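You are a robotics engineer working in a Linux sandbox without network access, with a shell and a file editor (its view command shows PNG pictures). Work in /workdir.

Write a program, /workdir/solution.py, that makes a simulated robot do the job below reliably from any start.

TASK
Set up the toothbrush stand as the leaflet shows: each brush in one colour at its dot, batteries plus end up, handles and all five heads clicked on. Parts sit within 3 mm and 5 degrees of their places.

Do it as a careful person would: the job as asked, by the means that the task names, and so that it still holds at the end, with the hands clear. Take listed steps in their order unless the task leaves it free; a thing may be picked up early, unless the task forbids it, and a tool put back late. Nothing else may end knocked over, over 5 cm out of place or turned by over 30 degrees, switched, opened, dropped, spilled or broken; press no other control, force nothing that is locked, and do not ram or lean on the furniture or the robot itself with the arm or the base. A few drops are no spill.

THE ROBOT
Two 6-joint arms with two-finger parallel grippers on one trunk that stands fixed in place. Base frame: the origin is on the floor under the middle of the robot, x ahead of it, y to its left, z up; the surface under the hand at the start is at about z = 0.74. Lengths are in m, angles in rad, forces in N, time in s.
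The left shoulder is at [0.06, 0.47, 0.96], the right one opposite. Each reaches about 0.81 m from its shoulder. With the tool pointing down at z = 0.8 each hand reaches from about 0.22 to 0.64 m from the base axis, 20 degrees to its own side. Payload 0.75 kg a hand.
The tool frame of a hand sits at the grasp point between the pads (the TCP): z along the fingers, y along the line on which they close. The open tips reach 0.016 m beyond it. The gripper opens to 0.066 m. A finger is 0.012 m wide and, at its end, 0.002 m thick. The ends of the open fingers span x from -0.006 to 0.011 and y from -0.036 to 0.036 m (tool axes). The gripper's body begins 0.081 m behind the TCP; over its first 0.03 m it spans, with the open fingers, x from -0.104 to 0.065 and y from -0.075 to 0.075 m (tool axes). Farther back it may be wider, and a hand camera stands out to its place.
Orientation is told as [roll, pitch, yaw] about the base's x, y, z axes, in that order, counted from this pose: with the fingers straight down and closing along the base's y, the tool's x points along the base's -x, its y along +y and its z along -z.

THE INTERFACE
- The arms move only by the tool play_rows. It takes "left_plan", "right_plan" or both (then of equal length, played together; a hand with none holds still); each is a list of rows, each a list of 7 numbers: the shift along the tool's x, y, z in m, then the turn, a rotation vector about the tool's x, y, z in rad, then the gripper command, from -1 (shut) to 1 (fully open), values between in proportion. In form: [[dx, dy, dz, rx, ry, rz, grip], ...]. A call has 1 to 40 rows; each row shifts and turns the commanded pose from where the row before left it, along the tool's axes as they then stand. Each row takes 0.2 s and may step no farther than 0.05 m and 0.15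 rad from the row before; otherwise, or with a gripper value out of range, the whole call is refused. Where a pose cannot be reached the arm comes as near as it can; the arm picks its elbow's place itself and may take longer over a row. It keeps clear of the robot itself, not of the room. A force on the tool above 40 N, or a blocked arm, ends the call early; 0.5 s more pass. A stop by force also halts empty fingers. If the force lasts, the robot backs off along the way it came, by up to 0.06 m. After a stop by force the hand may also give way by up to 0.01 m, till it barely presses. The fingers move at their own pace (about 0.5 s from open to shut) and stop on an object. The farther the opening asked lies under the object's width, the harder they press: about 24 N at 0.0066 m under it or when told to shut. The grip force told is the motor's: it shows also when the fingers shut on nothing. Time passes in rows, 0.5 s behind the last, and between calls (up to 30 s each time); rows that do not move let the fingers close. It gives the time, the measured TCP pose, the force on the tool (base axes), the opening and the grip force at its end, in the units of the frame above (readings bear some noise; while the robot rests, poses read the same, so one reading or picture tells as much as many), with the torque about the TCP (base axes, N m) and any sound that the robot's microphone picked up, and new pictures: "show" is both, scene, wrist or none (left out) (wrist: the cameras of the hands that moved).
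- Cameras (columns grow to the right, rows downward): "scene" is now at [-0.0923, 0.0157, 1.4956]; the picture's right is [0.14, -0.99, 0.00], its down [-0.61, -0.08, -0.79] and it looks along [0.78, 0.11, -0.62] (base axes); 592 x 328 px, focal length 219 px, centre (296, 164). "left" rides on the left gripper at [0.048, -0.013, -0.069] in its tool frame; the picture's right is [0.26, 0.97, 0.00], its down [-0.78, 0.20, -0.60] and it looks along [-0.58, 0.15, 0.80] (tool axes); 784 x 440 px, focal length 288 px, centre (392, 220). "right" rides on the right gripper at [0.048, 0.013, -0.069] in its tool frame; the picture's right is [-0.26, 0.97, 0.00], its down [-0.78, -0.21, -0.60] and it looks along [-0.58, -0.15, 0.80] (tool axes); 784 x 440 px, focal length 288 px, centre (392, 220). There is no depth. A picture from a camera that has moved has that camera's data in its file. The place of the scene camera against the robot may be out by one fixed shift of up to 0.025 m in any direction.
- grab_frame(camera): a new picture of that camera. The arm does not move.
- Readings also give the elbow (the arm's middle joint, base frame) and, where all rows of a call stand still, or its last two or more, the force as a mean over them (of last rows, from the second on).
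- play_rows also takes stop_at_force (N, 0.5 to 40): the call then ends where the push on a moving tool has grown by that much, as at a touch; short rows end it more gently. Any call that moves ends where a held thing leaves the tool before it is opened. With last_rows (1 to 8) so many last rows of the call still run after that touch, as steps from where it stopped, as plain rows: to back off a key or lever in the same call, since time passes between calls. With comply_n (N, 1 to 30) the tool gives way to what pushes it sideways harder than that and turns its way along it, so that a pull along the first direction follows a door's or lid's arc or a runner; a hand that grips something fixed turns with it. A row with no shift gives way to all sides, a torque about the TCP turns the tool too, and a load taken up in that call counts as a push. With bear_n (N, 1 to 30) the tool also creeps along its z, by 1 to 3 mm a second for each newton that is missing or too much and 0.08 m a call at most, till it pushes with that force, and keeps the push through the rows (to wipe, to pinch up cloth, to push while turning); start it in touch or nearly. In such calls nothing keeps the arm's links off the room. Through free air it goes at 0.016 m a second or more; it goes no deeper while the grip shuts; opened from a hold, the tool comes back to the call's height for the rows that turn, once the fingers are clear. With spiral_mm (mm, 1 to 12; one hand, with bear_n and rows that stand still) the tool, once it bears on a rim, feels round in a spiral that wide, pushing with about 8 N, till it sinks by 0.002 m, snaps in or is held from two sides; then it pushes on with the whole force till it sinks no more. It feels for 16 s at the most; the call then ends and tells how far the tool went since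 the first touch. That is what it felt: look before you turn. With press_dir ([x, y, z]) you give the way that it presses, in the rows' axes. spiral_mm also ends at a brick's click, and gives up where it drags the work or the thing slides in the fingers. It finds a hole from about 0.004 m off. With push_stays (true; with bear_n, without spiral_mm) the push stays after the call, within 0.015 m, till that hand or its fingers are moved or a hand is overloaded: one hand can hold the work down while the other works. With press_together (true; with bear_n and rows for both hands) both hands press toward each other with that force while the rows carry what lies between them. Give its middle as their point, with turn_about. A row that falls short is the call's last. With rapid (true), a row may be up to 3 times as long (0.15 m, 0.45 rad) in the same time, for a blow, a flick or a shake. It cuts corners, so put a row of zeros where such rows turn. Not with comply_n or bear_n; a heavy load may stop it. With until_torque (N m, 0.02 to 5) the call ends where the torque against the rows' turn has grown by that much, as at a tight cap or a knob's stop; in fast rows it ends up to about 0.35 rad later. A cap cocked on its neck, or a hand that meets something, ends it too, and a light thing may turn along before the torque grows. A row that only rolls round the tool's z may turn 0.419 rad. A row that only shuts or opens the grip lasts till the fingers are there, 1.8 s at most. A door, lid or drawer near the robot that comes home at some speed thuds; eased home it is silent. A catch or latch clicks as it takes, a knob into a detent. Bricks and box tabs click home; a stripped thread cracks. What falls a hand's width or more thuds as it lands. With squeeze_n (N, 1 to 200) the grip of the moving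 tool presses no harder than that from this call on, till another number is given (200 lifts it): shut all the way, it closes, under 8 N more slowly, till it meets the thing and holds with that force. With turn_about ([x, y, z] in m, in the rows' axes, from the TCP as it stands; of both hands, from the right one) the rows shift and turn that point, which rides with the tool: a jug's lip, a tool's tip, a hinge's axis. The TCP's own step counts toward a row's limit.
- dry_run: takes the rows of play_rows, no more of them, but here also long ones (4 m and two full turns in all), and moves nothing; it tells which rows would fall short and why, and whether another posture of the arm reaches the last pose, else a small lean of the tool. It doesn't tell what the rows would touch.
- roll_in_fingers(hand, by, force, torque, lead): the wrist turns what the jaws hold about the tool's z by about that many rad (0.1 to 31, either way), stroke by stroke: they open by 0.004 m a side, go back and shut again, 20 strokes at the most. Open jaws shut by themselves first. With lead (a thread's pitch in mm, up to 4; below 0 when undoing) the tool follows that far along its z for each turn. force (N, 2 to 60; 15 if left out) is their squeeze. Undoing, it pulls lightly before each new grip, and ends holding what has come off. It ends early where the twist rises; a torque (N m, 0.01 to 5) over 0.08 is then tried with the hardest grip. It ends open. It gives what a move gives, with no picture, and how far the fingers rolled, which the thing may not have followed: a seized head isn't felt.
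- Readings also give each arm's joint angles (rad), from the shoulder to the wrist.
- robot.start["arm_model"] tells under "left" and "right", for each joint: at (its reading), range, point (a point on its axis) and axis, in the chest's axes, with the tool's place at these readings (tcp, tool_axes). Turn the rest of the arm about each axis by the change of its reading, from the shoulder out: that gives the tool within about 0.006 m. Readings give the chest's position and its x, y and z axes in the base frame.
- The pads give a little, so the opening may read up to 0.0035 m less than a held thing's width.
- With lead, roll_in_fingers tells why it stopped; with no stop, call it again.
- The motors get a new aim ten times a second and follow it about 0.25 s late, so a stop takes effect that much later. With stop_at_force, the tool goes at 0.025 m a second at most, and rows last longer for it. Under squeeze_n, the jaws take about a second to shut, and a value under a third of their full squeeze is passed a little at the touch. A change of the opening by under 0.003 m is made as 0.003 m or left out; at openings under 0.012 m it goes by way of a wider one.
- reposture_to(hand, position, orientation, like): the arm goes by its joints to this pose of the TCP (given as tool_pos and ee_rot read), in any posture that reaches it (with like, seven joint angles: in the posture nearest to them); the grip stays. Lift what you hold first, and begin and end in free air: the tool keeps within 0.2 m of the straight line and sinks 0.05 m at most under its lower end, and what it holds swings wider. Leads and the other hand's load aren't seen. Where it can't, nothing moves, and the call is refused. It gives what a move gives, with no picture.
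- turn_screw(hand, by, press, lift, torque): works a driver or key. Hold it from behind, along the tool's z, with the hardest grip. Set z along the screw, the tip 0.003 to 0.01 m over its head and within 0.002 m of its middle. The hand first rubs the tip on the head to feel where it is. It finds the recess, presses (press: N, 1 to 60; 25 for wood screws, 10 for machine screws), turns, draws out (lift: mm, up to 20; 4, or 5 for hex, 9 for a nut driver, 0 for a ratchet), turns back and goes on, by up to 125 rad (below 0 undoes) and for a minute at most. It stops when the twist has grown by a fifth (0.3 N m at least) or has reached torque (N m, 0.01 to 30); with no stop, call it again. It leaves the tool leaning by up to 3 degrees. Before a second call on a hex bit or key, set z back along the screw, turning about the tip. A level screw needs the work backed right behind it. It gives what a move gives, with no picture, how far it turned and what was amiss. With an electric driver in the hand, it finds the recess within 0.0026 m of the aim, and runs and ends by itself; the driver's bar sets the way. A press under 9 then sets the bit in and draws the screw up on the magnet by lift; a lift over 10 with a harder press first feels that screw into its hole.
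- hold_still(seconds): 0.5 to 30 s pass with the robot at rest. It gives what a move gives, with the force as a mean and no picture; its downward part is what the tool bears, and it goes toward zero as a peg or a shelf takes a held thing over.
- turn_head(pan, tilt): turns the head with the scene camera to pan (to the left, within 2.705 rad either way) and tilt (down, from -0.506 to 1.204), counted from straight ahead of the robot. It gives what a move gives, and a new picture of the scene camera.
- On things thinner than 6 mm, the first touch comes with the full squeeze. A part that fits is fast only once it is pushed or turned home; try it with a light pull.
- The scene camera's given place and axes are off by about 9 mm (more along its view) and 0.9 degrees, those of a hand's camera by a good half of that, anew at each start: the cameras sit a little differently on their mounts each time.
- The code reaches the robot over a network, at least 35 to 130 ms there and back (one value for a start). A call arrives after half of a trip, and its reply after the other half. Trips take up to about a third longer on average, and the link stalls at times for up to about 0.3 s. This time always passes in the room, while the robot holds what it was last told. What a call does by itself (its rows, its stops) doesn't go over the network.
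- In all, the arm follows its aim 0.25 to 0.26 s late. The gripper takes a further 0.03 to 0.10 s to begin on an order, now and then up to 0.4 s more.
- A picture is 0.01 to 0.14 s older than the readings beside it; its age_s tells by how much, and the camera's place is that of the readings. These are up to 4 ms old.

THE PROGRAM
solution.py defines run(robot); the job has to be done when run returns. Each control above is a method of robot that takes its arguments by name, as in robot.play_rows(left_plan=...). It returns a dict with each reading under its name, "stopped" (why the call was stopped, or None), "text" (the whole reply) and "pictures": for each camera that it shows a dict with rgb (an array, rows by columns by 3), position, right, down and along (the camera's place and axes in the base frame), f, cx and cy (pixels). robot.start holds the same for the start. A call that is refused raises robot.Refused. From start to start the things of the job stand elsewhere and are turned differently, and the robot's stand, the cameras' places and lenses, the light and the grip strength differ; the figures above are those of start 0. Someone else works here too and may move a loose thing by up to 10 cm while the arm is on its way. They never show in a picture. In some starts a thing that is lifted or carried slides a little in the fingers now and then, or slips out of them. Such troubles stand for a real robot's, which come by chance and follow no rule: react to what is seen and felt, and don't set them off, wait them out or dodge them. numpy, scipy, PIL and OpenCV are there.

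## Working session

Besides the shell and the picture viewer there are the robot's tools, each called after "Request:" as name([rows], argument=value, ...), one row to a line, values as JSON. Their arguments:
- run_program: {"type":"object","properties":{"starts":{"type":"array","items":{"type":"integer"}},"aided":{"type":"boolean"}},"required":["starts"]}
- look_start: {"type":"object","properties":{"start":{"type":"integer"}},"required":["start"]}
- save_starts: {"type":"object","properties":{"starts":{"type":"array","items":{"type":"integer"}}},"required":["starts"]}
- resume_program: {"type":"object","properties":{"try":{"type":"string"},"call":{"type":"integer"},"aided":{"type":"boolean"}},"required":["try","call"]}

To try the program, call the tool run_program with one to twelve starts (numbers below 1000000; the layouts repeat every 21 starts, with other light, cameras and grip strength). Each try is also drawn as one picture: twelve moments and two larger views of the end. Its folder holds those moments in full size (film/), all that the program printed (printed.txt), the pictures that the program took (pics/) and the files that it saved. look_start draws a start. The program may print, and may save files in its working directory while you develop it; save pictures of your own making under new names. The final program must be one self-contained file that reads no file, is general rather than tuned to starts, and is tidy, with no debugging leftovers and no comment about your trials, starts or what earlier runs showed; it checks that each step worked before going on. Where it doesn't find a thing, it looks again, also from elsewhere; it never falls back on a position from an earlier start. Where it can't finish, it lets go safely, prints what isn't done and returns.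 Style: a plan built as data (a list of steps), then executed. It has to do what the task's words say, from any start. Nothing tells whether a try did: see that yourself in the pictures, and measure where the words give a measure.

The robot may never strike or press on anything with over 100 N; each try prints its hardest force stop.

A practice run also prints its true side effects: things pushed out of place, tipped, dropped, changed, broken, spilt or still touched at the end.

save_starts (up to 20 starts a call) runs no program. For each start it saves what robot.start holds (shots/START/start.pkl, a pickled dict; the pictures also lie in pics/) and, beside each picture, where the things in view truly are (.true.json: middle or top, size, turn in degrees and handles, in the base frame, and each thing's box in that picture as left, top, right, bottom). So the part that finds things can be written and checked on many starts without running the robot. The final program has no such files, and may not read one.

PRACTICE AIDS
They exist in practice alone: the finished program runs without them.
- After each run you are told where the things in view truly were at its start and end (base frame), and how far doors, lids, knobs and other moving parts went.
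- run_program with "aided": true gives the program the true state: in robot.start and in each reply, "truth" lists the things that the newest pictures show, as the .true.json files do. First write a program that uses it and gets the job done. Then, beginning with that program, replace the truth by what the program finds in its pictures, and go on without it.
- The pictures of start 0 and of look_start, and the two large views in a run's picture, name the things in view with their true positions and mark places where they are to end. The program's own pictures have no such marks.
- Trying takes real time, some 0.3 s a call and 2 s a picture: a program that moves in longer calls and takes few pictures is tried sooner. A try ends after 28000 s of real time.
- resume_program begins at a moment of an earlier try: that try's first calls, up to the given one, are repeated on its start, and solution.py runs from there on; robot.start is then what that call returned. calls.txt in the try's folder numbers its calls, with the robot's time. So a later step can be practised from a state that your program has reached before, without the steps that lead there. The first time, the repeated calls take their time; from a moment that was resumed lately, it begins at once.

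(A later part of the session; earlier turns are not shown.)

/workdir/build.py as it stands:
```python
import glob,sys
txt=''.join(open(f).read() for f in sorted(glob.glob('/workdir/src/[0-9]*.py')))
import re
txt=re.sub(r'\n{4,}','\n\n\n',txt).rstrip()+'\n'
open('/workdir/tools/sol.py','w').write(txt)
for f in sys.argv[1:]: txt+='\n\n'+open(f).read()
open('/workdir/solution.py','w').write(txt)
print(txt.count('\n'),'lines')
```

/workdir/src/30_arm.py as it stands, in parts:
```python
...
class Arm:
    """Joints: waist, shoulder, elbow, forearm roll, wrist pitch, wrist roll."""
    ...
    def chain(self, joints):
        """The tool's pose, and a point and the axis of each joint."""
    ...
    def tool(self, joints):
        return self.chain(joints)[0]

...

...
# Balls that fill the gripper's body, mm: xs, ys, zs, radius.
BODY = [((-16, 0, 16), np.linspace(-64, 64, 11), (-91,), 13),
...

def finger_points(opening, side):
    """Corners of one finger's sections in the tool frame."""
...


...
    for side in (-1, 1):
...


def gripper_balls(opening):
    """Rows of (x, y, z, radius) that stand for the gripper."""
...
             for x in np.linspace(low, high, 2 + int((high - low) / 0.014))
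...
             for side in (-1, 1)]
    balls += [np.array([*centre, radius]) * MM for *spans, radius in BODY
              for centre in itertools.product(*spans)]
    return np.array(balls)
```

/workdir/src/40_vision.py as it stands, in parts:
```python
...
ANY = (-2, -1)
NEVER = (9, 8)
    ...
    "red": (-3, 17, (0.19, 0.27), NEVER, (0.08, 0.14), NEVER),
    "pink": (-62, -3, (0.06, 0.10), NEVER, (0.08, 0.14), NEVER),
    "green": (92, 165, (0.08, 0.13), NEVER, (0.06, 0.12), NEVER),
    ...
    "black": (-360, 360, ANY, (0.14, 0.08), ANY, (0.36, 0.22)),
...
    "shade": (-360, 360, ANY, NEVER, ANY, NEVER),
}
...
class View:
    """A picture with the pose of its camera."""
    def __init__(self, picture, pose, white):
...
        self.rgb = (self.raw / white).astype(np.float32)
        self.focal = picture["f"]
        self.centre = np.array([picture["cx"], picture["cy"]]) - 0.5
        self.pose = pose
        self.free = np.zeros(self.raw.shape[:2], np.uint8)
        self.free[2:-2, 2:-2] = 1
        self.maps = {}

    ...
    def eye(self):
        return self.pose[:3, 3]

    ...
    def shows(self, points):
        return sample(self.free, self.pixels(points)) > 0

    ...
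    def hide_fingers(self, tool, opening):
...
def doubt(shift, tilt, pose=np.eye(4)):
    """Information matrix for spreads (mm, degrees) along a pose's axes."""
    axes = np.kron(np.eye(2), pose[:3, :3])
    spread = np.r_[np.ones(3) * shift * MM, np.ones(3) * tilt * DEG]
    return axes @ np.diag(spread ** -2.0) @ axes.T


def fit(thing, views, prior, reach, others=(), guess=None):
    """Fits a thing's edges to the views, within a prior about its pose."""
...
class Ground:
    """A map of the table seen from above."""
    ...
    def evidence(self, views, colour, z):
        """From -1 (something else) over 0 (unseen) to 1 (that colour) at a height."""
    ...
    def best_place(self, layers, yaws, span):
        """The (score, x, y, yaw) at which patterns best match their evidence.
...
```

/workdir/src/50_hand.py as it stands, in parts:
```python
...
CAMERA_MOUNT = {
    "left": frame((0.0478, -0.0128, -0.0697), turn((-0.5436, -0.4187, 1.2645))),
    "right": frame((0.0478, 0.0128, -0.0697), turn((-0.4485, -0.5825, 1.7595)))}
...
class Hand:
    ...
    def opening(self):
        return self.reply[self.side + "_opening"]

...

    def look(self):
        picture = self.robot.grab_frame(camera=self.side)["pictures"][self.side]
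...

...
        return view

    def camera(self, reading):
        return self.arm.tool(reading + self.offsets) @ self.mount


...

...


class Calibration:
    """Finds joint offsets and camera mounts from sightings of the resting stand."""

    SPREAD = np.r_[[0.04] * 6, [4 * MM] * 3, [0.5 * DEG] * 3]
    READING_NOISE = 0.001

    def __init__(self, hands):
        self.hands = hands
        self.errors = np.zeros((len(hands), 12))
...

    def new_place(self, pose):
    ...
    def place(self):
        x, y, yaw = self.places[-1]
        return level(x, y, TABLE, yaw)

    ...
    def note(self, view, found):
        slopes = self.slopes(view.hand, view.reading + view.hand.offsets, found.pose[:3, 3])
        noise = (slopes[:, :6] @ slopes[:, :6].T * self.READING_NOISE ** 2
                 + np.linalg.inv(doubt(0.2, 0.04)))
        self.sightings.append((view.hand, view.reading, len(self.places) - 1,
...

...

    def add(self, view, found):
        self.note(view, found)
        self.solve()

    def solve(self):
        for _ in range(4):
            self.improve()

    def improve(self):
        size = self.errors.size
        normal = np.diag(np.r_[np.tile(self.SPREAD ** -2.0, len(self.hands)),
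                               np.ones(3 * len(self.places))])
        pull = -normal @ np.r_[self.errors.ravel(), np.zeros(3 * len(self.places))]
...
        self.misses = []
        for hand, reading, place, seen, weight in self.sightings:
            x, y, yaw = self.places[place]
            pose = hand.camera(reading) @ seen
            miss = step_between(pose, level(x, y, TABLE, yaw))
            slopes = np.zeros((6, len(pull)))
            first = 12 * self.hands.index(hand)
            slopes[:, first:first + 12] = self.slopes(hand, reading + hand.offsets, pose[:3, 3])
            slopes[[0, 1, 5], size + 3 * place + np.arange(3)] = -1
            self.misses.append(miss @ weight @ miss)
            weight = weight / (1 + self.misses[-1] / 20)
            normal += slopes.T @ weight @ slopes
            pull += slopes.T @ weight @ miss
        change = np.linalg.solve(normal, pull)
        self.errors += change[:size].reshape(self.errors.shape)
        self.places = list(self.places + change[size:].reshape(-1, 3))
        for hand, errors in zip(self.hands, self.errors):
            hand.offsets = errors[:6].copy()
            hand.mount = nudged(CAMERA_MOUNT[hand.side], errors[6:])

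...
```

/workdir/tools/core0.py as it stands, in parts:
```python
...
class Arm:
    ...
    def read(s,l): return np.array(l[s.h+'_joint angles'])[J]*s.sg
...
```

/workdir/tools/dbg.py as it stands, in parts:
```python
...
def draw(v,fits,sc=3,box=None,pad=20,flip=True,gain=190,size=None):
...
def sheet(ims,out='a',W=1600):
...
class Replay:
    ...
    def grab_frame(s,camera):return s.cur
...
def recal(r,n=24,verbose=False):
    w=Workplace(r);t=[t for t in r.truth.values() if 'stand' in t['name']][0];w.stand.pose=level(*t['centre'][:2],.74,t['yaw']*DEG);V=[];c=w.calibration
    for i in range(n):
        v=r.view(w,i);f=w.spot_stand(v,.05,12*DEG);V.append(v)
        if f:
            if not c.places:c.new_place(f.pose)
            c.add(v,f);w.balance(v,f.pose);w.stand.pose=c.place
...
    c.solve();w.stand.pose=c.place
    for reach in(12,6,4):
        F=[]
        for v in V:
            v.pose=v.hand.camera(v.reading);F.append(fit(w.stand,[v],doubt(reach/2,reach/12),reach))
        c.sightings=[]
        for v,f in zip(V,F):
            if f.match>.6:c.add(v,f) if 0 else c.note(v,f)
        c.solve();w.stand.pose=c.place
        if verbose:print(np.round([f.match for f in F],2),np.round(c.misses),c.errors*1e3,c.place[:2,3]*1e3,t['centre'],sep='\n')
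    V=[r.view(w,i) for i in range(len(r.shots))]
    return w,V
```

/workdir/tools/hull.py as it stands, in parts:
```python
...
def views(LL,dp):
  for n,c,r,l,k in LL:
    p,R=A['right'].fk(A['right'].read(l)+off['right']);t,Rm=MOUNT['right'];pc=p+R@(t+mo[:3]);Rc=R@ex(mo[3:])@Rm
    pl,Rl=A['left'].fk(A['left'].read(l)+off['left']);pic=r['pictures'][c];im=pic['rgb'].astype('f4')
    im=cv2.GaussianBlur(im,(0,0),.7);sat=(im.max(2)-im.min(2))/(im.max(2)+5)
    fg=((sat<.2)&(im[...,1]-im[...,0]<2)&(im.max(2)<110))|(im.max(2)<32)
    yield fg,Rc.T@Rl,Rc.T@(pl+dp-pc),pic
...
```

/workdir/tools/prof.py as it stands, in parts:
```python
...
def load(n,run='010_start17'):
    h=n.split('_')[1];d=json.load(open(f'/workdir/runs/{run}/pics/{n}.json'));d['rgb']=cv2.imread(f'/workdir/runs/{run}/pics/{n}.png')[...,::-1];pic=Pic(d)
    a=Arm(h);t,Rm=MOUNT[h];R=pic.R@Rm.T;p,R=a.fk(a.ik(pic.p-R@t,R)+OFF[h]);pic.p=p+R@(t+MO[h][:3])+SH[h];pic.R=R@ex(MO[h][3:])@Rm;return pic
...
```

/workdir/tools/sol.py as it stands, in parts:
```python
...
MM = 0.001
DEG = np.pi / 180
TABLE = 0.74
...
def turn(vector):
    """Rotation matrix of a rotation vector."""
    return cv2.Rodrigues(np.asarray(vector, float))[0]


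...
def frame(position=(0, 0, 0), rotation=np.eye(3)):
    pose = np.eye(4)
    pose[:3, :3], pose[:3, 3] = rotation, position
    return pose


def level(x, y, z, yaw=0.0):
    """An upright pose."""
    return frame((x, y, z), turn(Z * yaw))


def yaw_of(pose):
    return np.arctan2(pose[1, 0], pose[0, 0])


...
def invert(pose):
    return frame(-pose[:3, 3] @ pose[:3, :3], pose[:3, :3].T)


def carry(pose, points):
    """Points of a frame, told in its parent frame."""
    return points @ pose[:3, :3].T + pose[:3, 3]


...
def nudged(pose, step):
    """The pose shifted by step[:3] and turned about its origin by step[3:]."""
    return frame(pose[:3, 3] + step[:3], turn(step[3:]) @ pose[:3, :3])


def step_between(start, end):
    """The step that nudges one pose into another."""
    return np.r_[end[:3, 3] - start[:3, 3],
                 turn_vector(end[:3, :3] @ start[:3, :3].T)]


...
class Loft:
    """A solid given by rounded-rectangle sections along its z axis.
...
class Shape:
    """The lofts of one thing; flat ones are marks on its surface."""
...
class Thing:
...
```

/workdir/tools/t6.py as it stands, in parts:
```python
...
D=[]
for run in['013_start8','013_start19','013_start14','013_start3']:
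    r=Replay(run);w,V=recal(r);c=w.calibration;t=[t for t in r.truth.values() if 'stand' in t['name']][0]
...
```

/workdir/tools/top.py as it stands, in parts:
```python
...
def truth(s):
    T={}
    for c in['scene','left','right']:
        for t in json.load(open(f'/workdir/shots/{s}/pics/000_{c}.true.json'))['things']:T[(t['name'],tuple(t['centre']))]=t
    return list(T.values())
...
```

```bash
cd /workdir/src; python - <<'E'
s=open('30_arm.py').read()
a=s.index("# Finger sections");b=s.index("# Balls that fill")
s=s[:a]+'''# Finger sections in the tool frame, mm: z, lowest and highest x, and how far
# its inner and outer face lie beyond half the opening.
FINGER = np.array([(15.7, -1.3, 8.8, 0, 1.8), (8, -4, 10.3, 0.7, 5.2), (0, -6.8, 11.9, 1.5, 8.7),
                   (-9, -10, 13.7, 2.3, 12.6), (-18, -13.1, 15.5, 3.2, 16.5),
                   (-32, -20, 19, 4.5, 22), (-44, -25, 26, 5, 25), (-56, -30, 32, 3, 27),
                   (-72, -22, 22, 0, 27)]) * MM
'''+s[b:]
a=s.index("def finger_points");b=s.index("    balls += [np.array")
s=s[:a]+'''def finger_points(opening, side):
    """Corners of one finger's sections in the tool frame."""
    return np.array([(x, side * (opening / 2 + y), z) for z, *spans in FINGER
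                     for x in spans[:2] for y in spans[2:]])


def fingertips(opening):
    """The straight-edged ends of both fingers as a shape in the tool frame."""
    ends, lofts = FINGER[[4, 0]] / MM, []
    for side in (-1, 1):
        lofts.append(Loft(
            [(z, ((high - low) / 2, (outer - inner) / 2, 0.1), "finger")
             for z, low, high, inner, outer in ends],
            centres=[((low + high) / 2, side * (opening / MM + inner + outer) / 2)
                     for z, low, high, inner, outer in ends]))
        lofts[-1].colours[0] = None
    return Shape(*lofts)


def gripper_balls(opening):
    """Rows of (x, y, z, radius) that stand for the gripper."""
    balls = [(x, side * (opening / 2 + y), z, 0) for z, low, high, inner, outer in FINGER
             for x in np.linspace(low, high, 2 + int((high - low) / 0.014))
             for y in np.linspace(inner, outer, 2 + int((outer - inner) / 0.014))
             for side in (-1, 1)]
'''+s[s.index("    balls += [np.array"):]
open('30_arm.py','w').write(s)

s=open('40_vision.py').read()
s=s.replace('''    "shade": (-360''','''    "finger": (-360, 360, ANY, NEVER, ANY, (0.5, 0.25)),
    "shade": (-360''')
s=s.replace('"pink": (-50, -3, (0.06, 0.11)','"pink": (-62, -3, (0.06, 0.10)')
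s=s.replace('''        self.raw = picture["rgb"]
''','''        self.picture, self.raw = picture, picture["rgb"]
''')
open('40_vision.py','w').write(s)

s=open('50_hand.py').read()
a=s.index("    def look(self):");b=s.index("    def camera(self")
s=s[:a]+'''    def look(self):
        picture = self.robot.grab_frame(camera=self.side)["pictures"][self.side]
        return self.view(picture, self.reading, self.opening)

    def view(self, picture, reading, opening):
        view = View(picture, self.camera(reading), self.white)
        view.hand, view.reading, view.opening = self, reading, opening
        view.tool = self.arm.tool(reading + self.offsets)
        view.hide_fingers(view.tool, opening)
        return view

'''+s[b:]
s=s.replace("        self.normal = normal\n","")
s=s.replace("        self.places, self.sightings = [], []\n","        self.places, self.sightings, self.mounts = [], [], []\n")
s=s.replace('''    def add(self, view, found):''','''    def note_fingers(self, hand, views):
        """Takes in where a camera sits, from the fingers in the mean of its pictures."""
        mean = dict(views[0].picture, rgb=np.mean([view.raw for view in views], axis=0))
        fingers = Thing("fingers", "fingers", fingertips(views[0].opening), "finger", np.eye(4))
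        found = fit(fingers, [View(mean, hand.mount, hand.white)], doubt(5, 0.7), 30)
        if found.match > 0.55:
            lever = np.eye(6)
            lever[:3, 3:] = np.cross(np.eye(3), hand.mount[:3, 3])
            weight = loosened(found.information, np.linalg.inv(doubt(0.2, 0.3)))
            errors = step_between(CAMERA_MOUNT[hand.side], invert(found.pose) @ hand.mount)
            self.mounts.append((self.hands.index(hand), errors, lever.T @ weight @ lever))

    def add(self, view, found):''')
s=s.replace("        weight = np.linalg.solve(np.eye(6) + found.information @ noise, found.information)\n","")
s=s.replace("invert(view.pose) @ found.pose, weight))","invert(view.pose) @ found.pose, loosened(found.information, noise)))")
s=s.replace('''        self.misses = []
''','''        for number, errors, weight in self.mounts:
            span = slice(12 * number + 6, 12 * number + 12)
            normal[span, span] += weight
            pull[span] += weight @ (errors - self.errors[number, 6:])
        self.misses = []
''')
s=s.replace('''class Calibration:''','''def loosened(information, noise):
    """An information matrix with a further covariance of noise on top."""
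    return np.linalg.solve(np.eye(len(noise)) + information @ noise, information)


class Calibration:''')
open('50_hand.py','w').write(s)
s=open('../tools/dbg.py').read()
s=s.replace("    for reach in(12,6,4):\n","    for h in w.hands:c.note_fingers(h,[v for v in V if v.hand is h])\n    c.solve();w.stand.pose=c.place\n    for reach in(12,6,4):\n")
open('../tools/dbg.py','w').write(s)
E
cd ..; python build.py; cd tools; cat > t7.py <<'E'
from dbg import *
from scipy.optimize import minimize
ims=[];I=[]
for run in['013_start8','013_start19','013_start14','013_start3']:
    r=Replay(run);w,V=recal(r);c=w.calibration;t=[t for t in r.truth.values() if 'stand' in t['name']][0]
    print(np.round(c.misses),c.errors*1e3,len(c.mounts),(c.place[:2,3]-t['centre'][:2])*1e3,yaw_of(c.place)/DEG-t['yaw'])
    g=Ground((.2,1.2),(-.7,.8),.005);e=g.evidence(V,'white',TABLE)
    pat=lambda p:(abs(p[...,0])<.165)*(1.*(p[...,1]>0)*(p[...,1]<.08)-(p[...,1]<0)*(p[...,1]>-.03))
    s,x,y,yaw=g.best_place([(e,pat)],np.arange(-130,-49,3)*DEG,.2);print('leaflet',s,x,y,yaw/DEG)
    ims.append(cv2.resize(((e[::-1,::-1]+1)*127).astype('u1'),None,fx=1.3,fy=1.3)[...,None].repeat(3,2));I.append((level(x,y,TABLE,yaw),[v for v in V if v.shows(np.array([[x,y,.85]]))[0]][::2]))
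def mk(p):return Shape(Loft([(0,(p[0],1,.5),'white'),(p[1],(p[0],1,.5),'white')],frame(rotation=turn(X*-p[2]*DEG))))
best=max((np.mean([fit(Thing('','',mk(p),'',P),V[:4],doubt((20,20,.5),(.05,.05,4)),16).match for P,V in I[:2]]),p) for p in[(a,b,c) for a in(150,165) for b in(210,230,250) for c in(15,22,30)]);print(best)
for P,V in I[:2]:
    f=fit(Thing('','',mk(best[1]),'',P),V,doubt((20,20,.5),(.05,.05,4)),16)
    for v in V[:4]:ims.append(draw(v,f,.5,(0,0,784,440)))
sheet(ims)
E
python t7.py
```

```text
1104 lines
[ 2.  6. 12.  1.  1.  1.  0.  1.  1.  1.  7.  7.  6.  3.  1.  2.  4.  4.  4. 14. 11. 10.] [[ 23.38  -1.78  -0.54 -63.21 -21.8  -16.43  -0.89   0.22  -7.91   4.17   4.98   0.55]
 [-21.12   0.56  -0.57  59.16 -19.91 -29.21  -0.68  -7.67   6.62   2.19  -0.93   0.92]] 2 [6.22 0.01] 0.2374893416960453
leaflet 0.82243186 0.7550000000000006 0.12000000000000077 -91.0
[2. 2. 2. 0. 1. 3. 2. 2. 1. 1. 1. 1. 4. 3. 1. 2. 1. 4. 1. 2. 1.] [[-25.22   7.52  -6.91  44.9  -40.07 -26.27   3.64   2.2   -1.38  -8.12  -0.27  -3.59]
 [  7.34   8.03  -7.95 -39.25 -16.76  -3.94  -7.6   -3.23   9.66  -3.09  -2.38   0.87]] 2 [ 4.99 -4.57] -0.49384602081734386
leaflet 0.9066492 0.7550000000000006 0.13000000000000078 -85.0
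[ 2.  1.  1.  3. 10.  1.  1.  1.  1.  1.  1.  1. 16.  2.  3.  5.  2.  5.  1.  2.  6.  6.  4.  6.] [[  8.     0.75  -0.81 -29.53  18.96 -36.53   0.7   -2.17   2.15   7.48  11.84  -7.35]
 [-13.56   3.85  -8.81  16.7   57.64  44.45   3.11  -1.48   5.08  -1.59  -4.41   3.02]] 2 [-5.74 -2.25] -0.4485023104504222
leaflet 0.8734923 0.7100000000000004 -0.04999999999999938 -79.0
[1. 2. 0. 1. 4. 2. 1. 1. 3. 2. 2. 1. 2. 2. 2. 3. 7. 3. 1. 2. 2. 7. 7. 2.] [[-11.24   2.05  -5.11  28.26 -26.03 -11.61   1.58   0.25   1.55   5.89   7.83  -0.69]
 [-45.6   -8.99   8.04 118.1   -5.09  48.26   4.57   1.85  -1.1  -10.97  -3.83   6.89]] 2 [2.48 1.06] -1.0036328134476662
leaflet 0.84028065 0.7250000000000005 -0.06499999999999939 -85.0
(np.float64(0.6178665640695608), (165, 250, 15))
```

View /workdir/view/a.png

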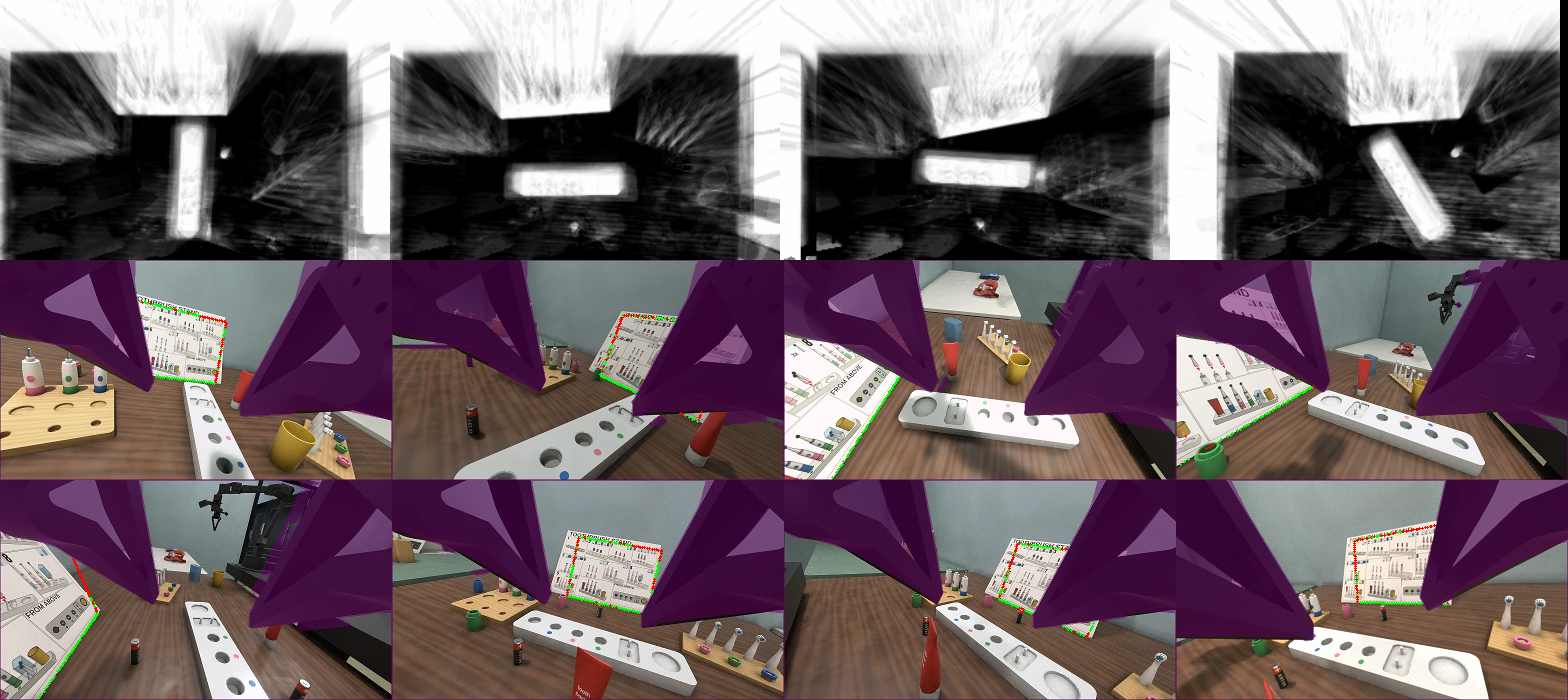

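```bash
cd /workdir/tools; cat > t8.py <<'E'
from dbg import *
from scipy.optimize import least_squares
import os
if not os.path.exists('../view/S.pkl'):
    S=[]
    for run in['013_start8','013_start19','013_start14','013_start3']:
        r=Replay(run);w,V=recal(r);c=w.calibration;t=[t for t in r.truth.values() if 'stand' in t['name']][0]
        S.append(([(h.side,q,seen,W) for h,q,p,seen,W in c.sightings],c.mounts,c.errors,np.r_[t['centre'][:2],t['yaw']*DEG]))
    pickle.dump(S,open('../view/S.pkl','wb'))
S=pickle.load(open('../view/S.pkl','rb'))
def sq(W):
    e,U=np.linalg.eigh((W+W.T)/2);return (U*np.sqrt(np.maximum(e,0))).T
A={s:Arm(s) for s in('left','right')}
def feats(a,q):
    T,P,Ax=a.chain(q);c=carry(T,np.array([-.01,0,-.12]));g=lambda x,j:np.cross(x-P[j],-Z)@Ax[j]
    return dict(g2=(1,g(P[2],1)*1.2+g(P[3],1)+g(c,1)),g3=(2,g(P[3],2)+g(c,2)),g5=(4,g(c,4)*10),g4=(3,g(c,3)*10),s5=(4,np.sign(g(c,4))),s4=(3,np.sign(g(c,3))),k1=(0,q[0]),k2=(1,q[1]),k3=(2,q[2]-1.5),k4=(3,q[3]),k5=(4,q[4]-1),k6=(5,q[5]))
for names,pin in[([],0),([],1),(['g2','g3'],1),(['g5','g4'],1),(['s5','s4'],1),(['k1','k2','k3','k4','k5','k6'],1)]:
    print(names,pin)
    for sg,mounts,e0,tr in S:
        F=[feats(A[s],q) for s,q,_,_ in sg];Ls=[sq(W) for *_,W in sg];n=len(names)
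        def res(x):
            e=x[:24].reshape(2,12);P=level(x[24],x[25],TABLE,x[26]);out=[(e/Calibration.SPREAD).ravel(),x[27:]/.02,(x[24:27]-tr)/[4e-4,4e-4,.005]*pin]
            for k,m,W in mounts:out.append(sq(W)@(e[k,6:]-m))
            for (s,q,seen,_),f,L in zip(sg,F,Ls):
                k=int(s=='right');qq=q+e[k,:6]
                for i,nm in enumerate(names):qq[f[nm][0]]+=x[27+k*n+i]*f[nm][1]
                out.append(L@step_between(A[s].tool(qq)@nudged(CAMERA_MOUNT[s],e[k,6:])@seen,P))
            return np.concatenate(out)
        r=least_squares(res,np.r_[e0.ravel(),tr,np.zeros(2*n)],x_scale=.01,loss='soft_l1',f_scale=2);C=np.linalg.inv(r.jac.T@r.jac)
        print('  ',round(2*r.cost),(r.x[24:26]-tr[:2])*1e3,np.sqrt(np.diag(C))[24:26]*1e3,r.x[[1,2,13,14]]*1e3,r.x[27:]*1e3)
E
python t8.py
```

```text
[] 0
   104 [6.32 0.09] [0.46 0.51] [-1.81 -0.46  0.75 -0.98] []
   54 [ 5.   -4.56] [0.51 0.5 ] [ 7.53 -6.9   8.   -7.93] []
   83 [-5.73 -2.28] [0.51 0.53] [ 0.8  -0.92  3.77 -8.91] []
   75 [2.47 1.06] [0.38 0.42] [ 2.07 -5.13 -9.19  8.12] []
[] 1
   156 [ 5.3  -0.04] [0.45 0.32] [-2.89  1.13 -0.78  1.28] []
   127 [ 3.95 -3.49] [0.53 0.5 ] [ 4.55 -2.27  8.47 -8.73] []
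   135 [-4.05 -0.77] [0.54 0.44] [  1.2   -1.54   7.65 -14.97] []
   102 [1.94 0.74] [0.37 0.35] [  1.9   -4.89 -10.03   9.6 ] []
['g2', 'g3'] 1
   150 [ 4.95 -0.01] [0.48 0.33] [-7.82 -2.11 -7.63 -2.24] [2.97 8.62 4.49 7.89]
   122 [ 3.41 -3.17] [0.58 0.53] [-1.15 -7.41  6.26 -9.8 ] [ 3.21 13.85  1.51  1.98]
   133 [-3.79 -0.83] [0.57 0.46] [  5.33  -1.19   9.5  -13.91] [-2.82 -1.8  -1.18 -2.36]
   101 [1.87 0.69] [0.38 0.35] [  1.52  -3.55 -12.56   9.66] [ 0.28 -2.19  1.59  1.19]
['g5', 'g4'] 1
   150 [5.02 0.01] [0.56 0.34] [-3.82  2.51 -1.19  1.91] [ -7.25   2.18 -10.66  -0.34]
   121 [ 4.1  -2.74] [0.61 0.62] [  3.46  -0.88  10.75 -12.1 ] [ 1.23  4.56 -2.94 -5.07]
   128 [-3.82 -0.6 ] [0.61 0.43] [  1.35  -1.8    8.57 -16.26] [ -0.1   -0.22 -13.82  -6.4 ]
   99 [1.52 0.99] [0.43 0.45] [  0.3   -2.38 -10.78  10.45] [-4.92  3.3   1.66  2.24]
['s5', 's4'] 1
   153 [ 4.99 -0.11] [0.51 0.33] [-3.31  1.73 -1.71  2.55] [-0.32  0.28 -3.9   1.29]
   122 [ 4.02 -2.89] [0.59 0.58] [  3.6   -1.02  10.22 -11.32] [-0.84  0.91 -3.37 -1.56]
   134 [-3.92 -0.77] [0.58 0.45] [  1.49  -1.96   8.11 -15.54] [ 0.3  -0.3  10.4  -0.56]
   100 [1.75 0.82] [0.41 0.4 ] [  1.4   -4.11 -10.33   9.98] [-5.07  0.66 -0.43  0.51]
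['k1', 'k2', 'k3', 'k4', 'k5', 'k6'] 1
   121 [ 1.98 -0.34] [0.79 0.41] [-10.81  10.81  -7.49  10.5 ] [ 3.79  1.39 -3.57 -3.19 -0.08  1.41  8.17 -1.97 -7.4   0.6  -1.6   2.8 ]
   108 [ 3.15 -1.32] [0.88 0.69] [ -2.77   5.74  11.03 -13.73] [ 3.41  2.67 -2.5  -2.93 -0.44  0.57 -5.16  1.88  3.05 -0.05  2.25 -1.75]
   111 [-1.87 -0.32] [0.8  0.41] [  5.54  -8.22  14.45 -21.87] [ -1.27   0.82   4.98  -0.2    3.38  -1.54 -11.68  -4.82  -1.87  -3.05  -2.37  -2.72]
   93 [1.35 0.96] [0.48 0.51] [  0.67  -2.44 -12.2   12.19] [-2.   -0.61 -0.11 -4.96  1.69 -0.89 -1.91  0.5  -1.59 -1.73 -0.56  0.25]
```

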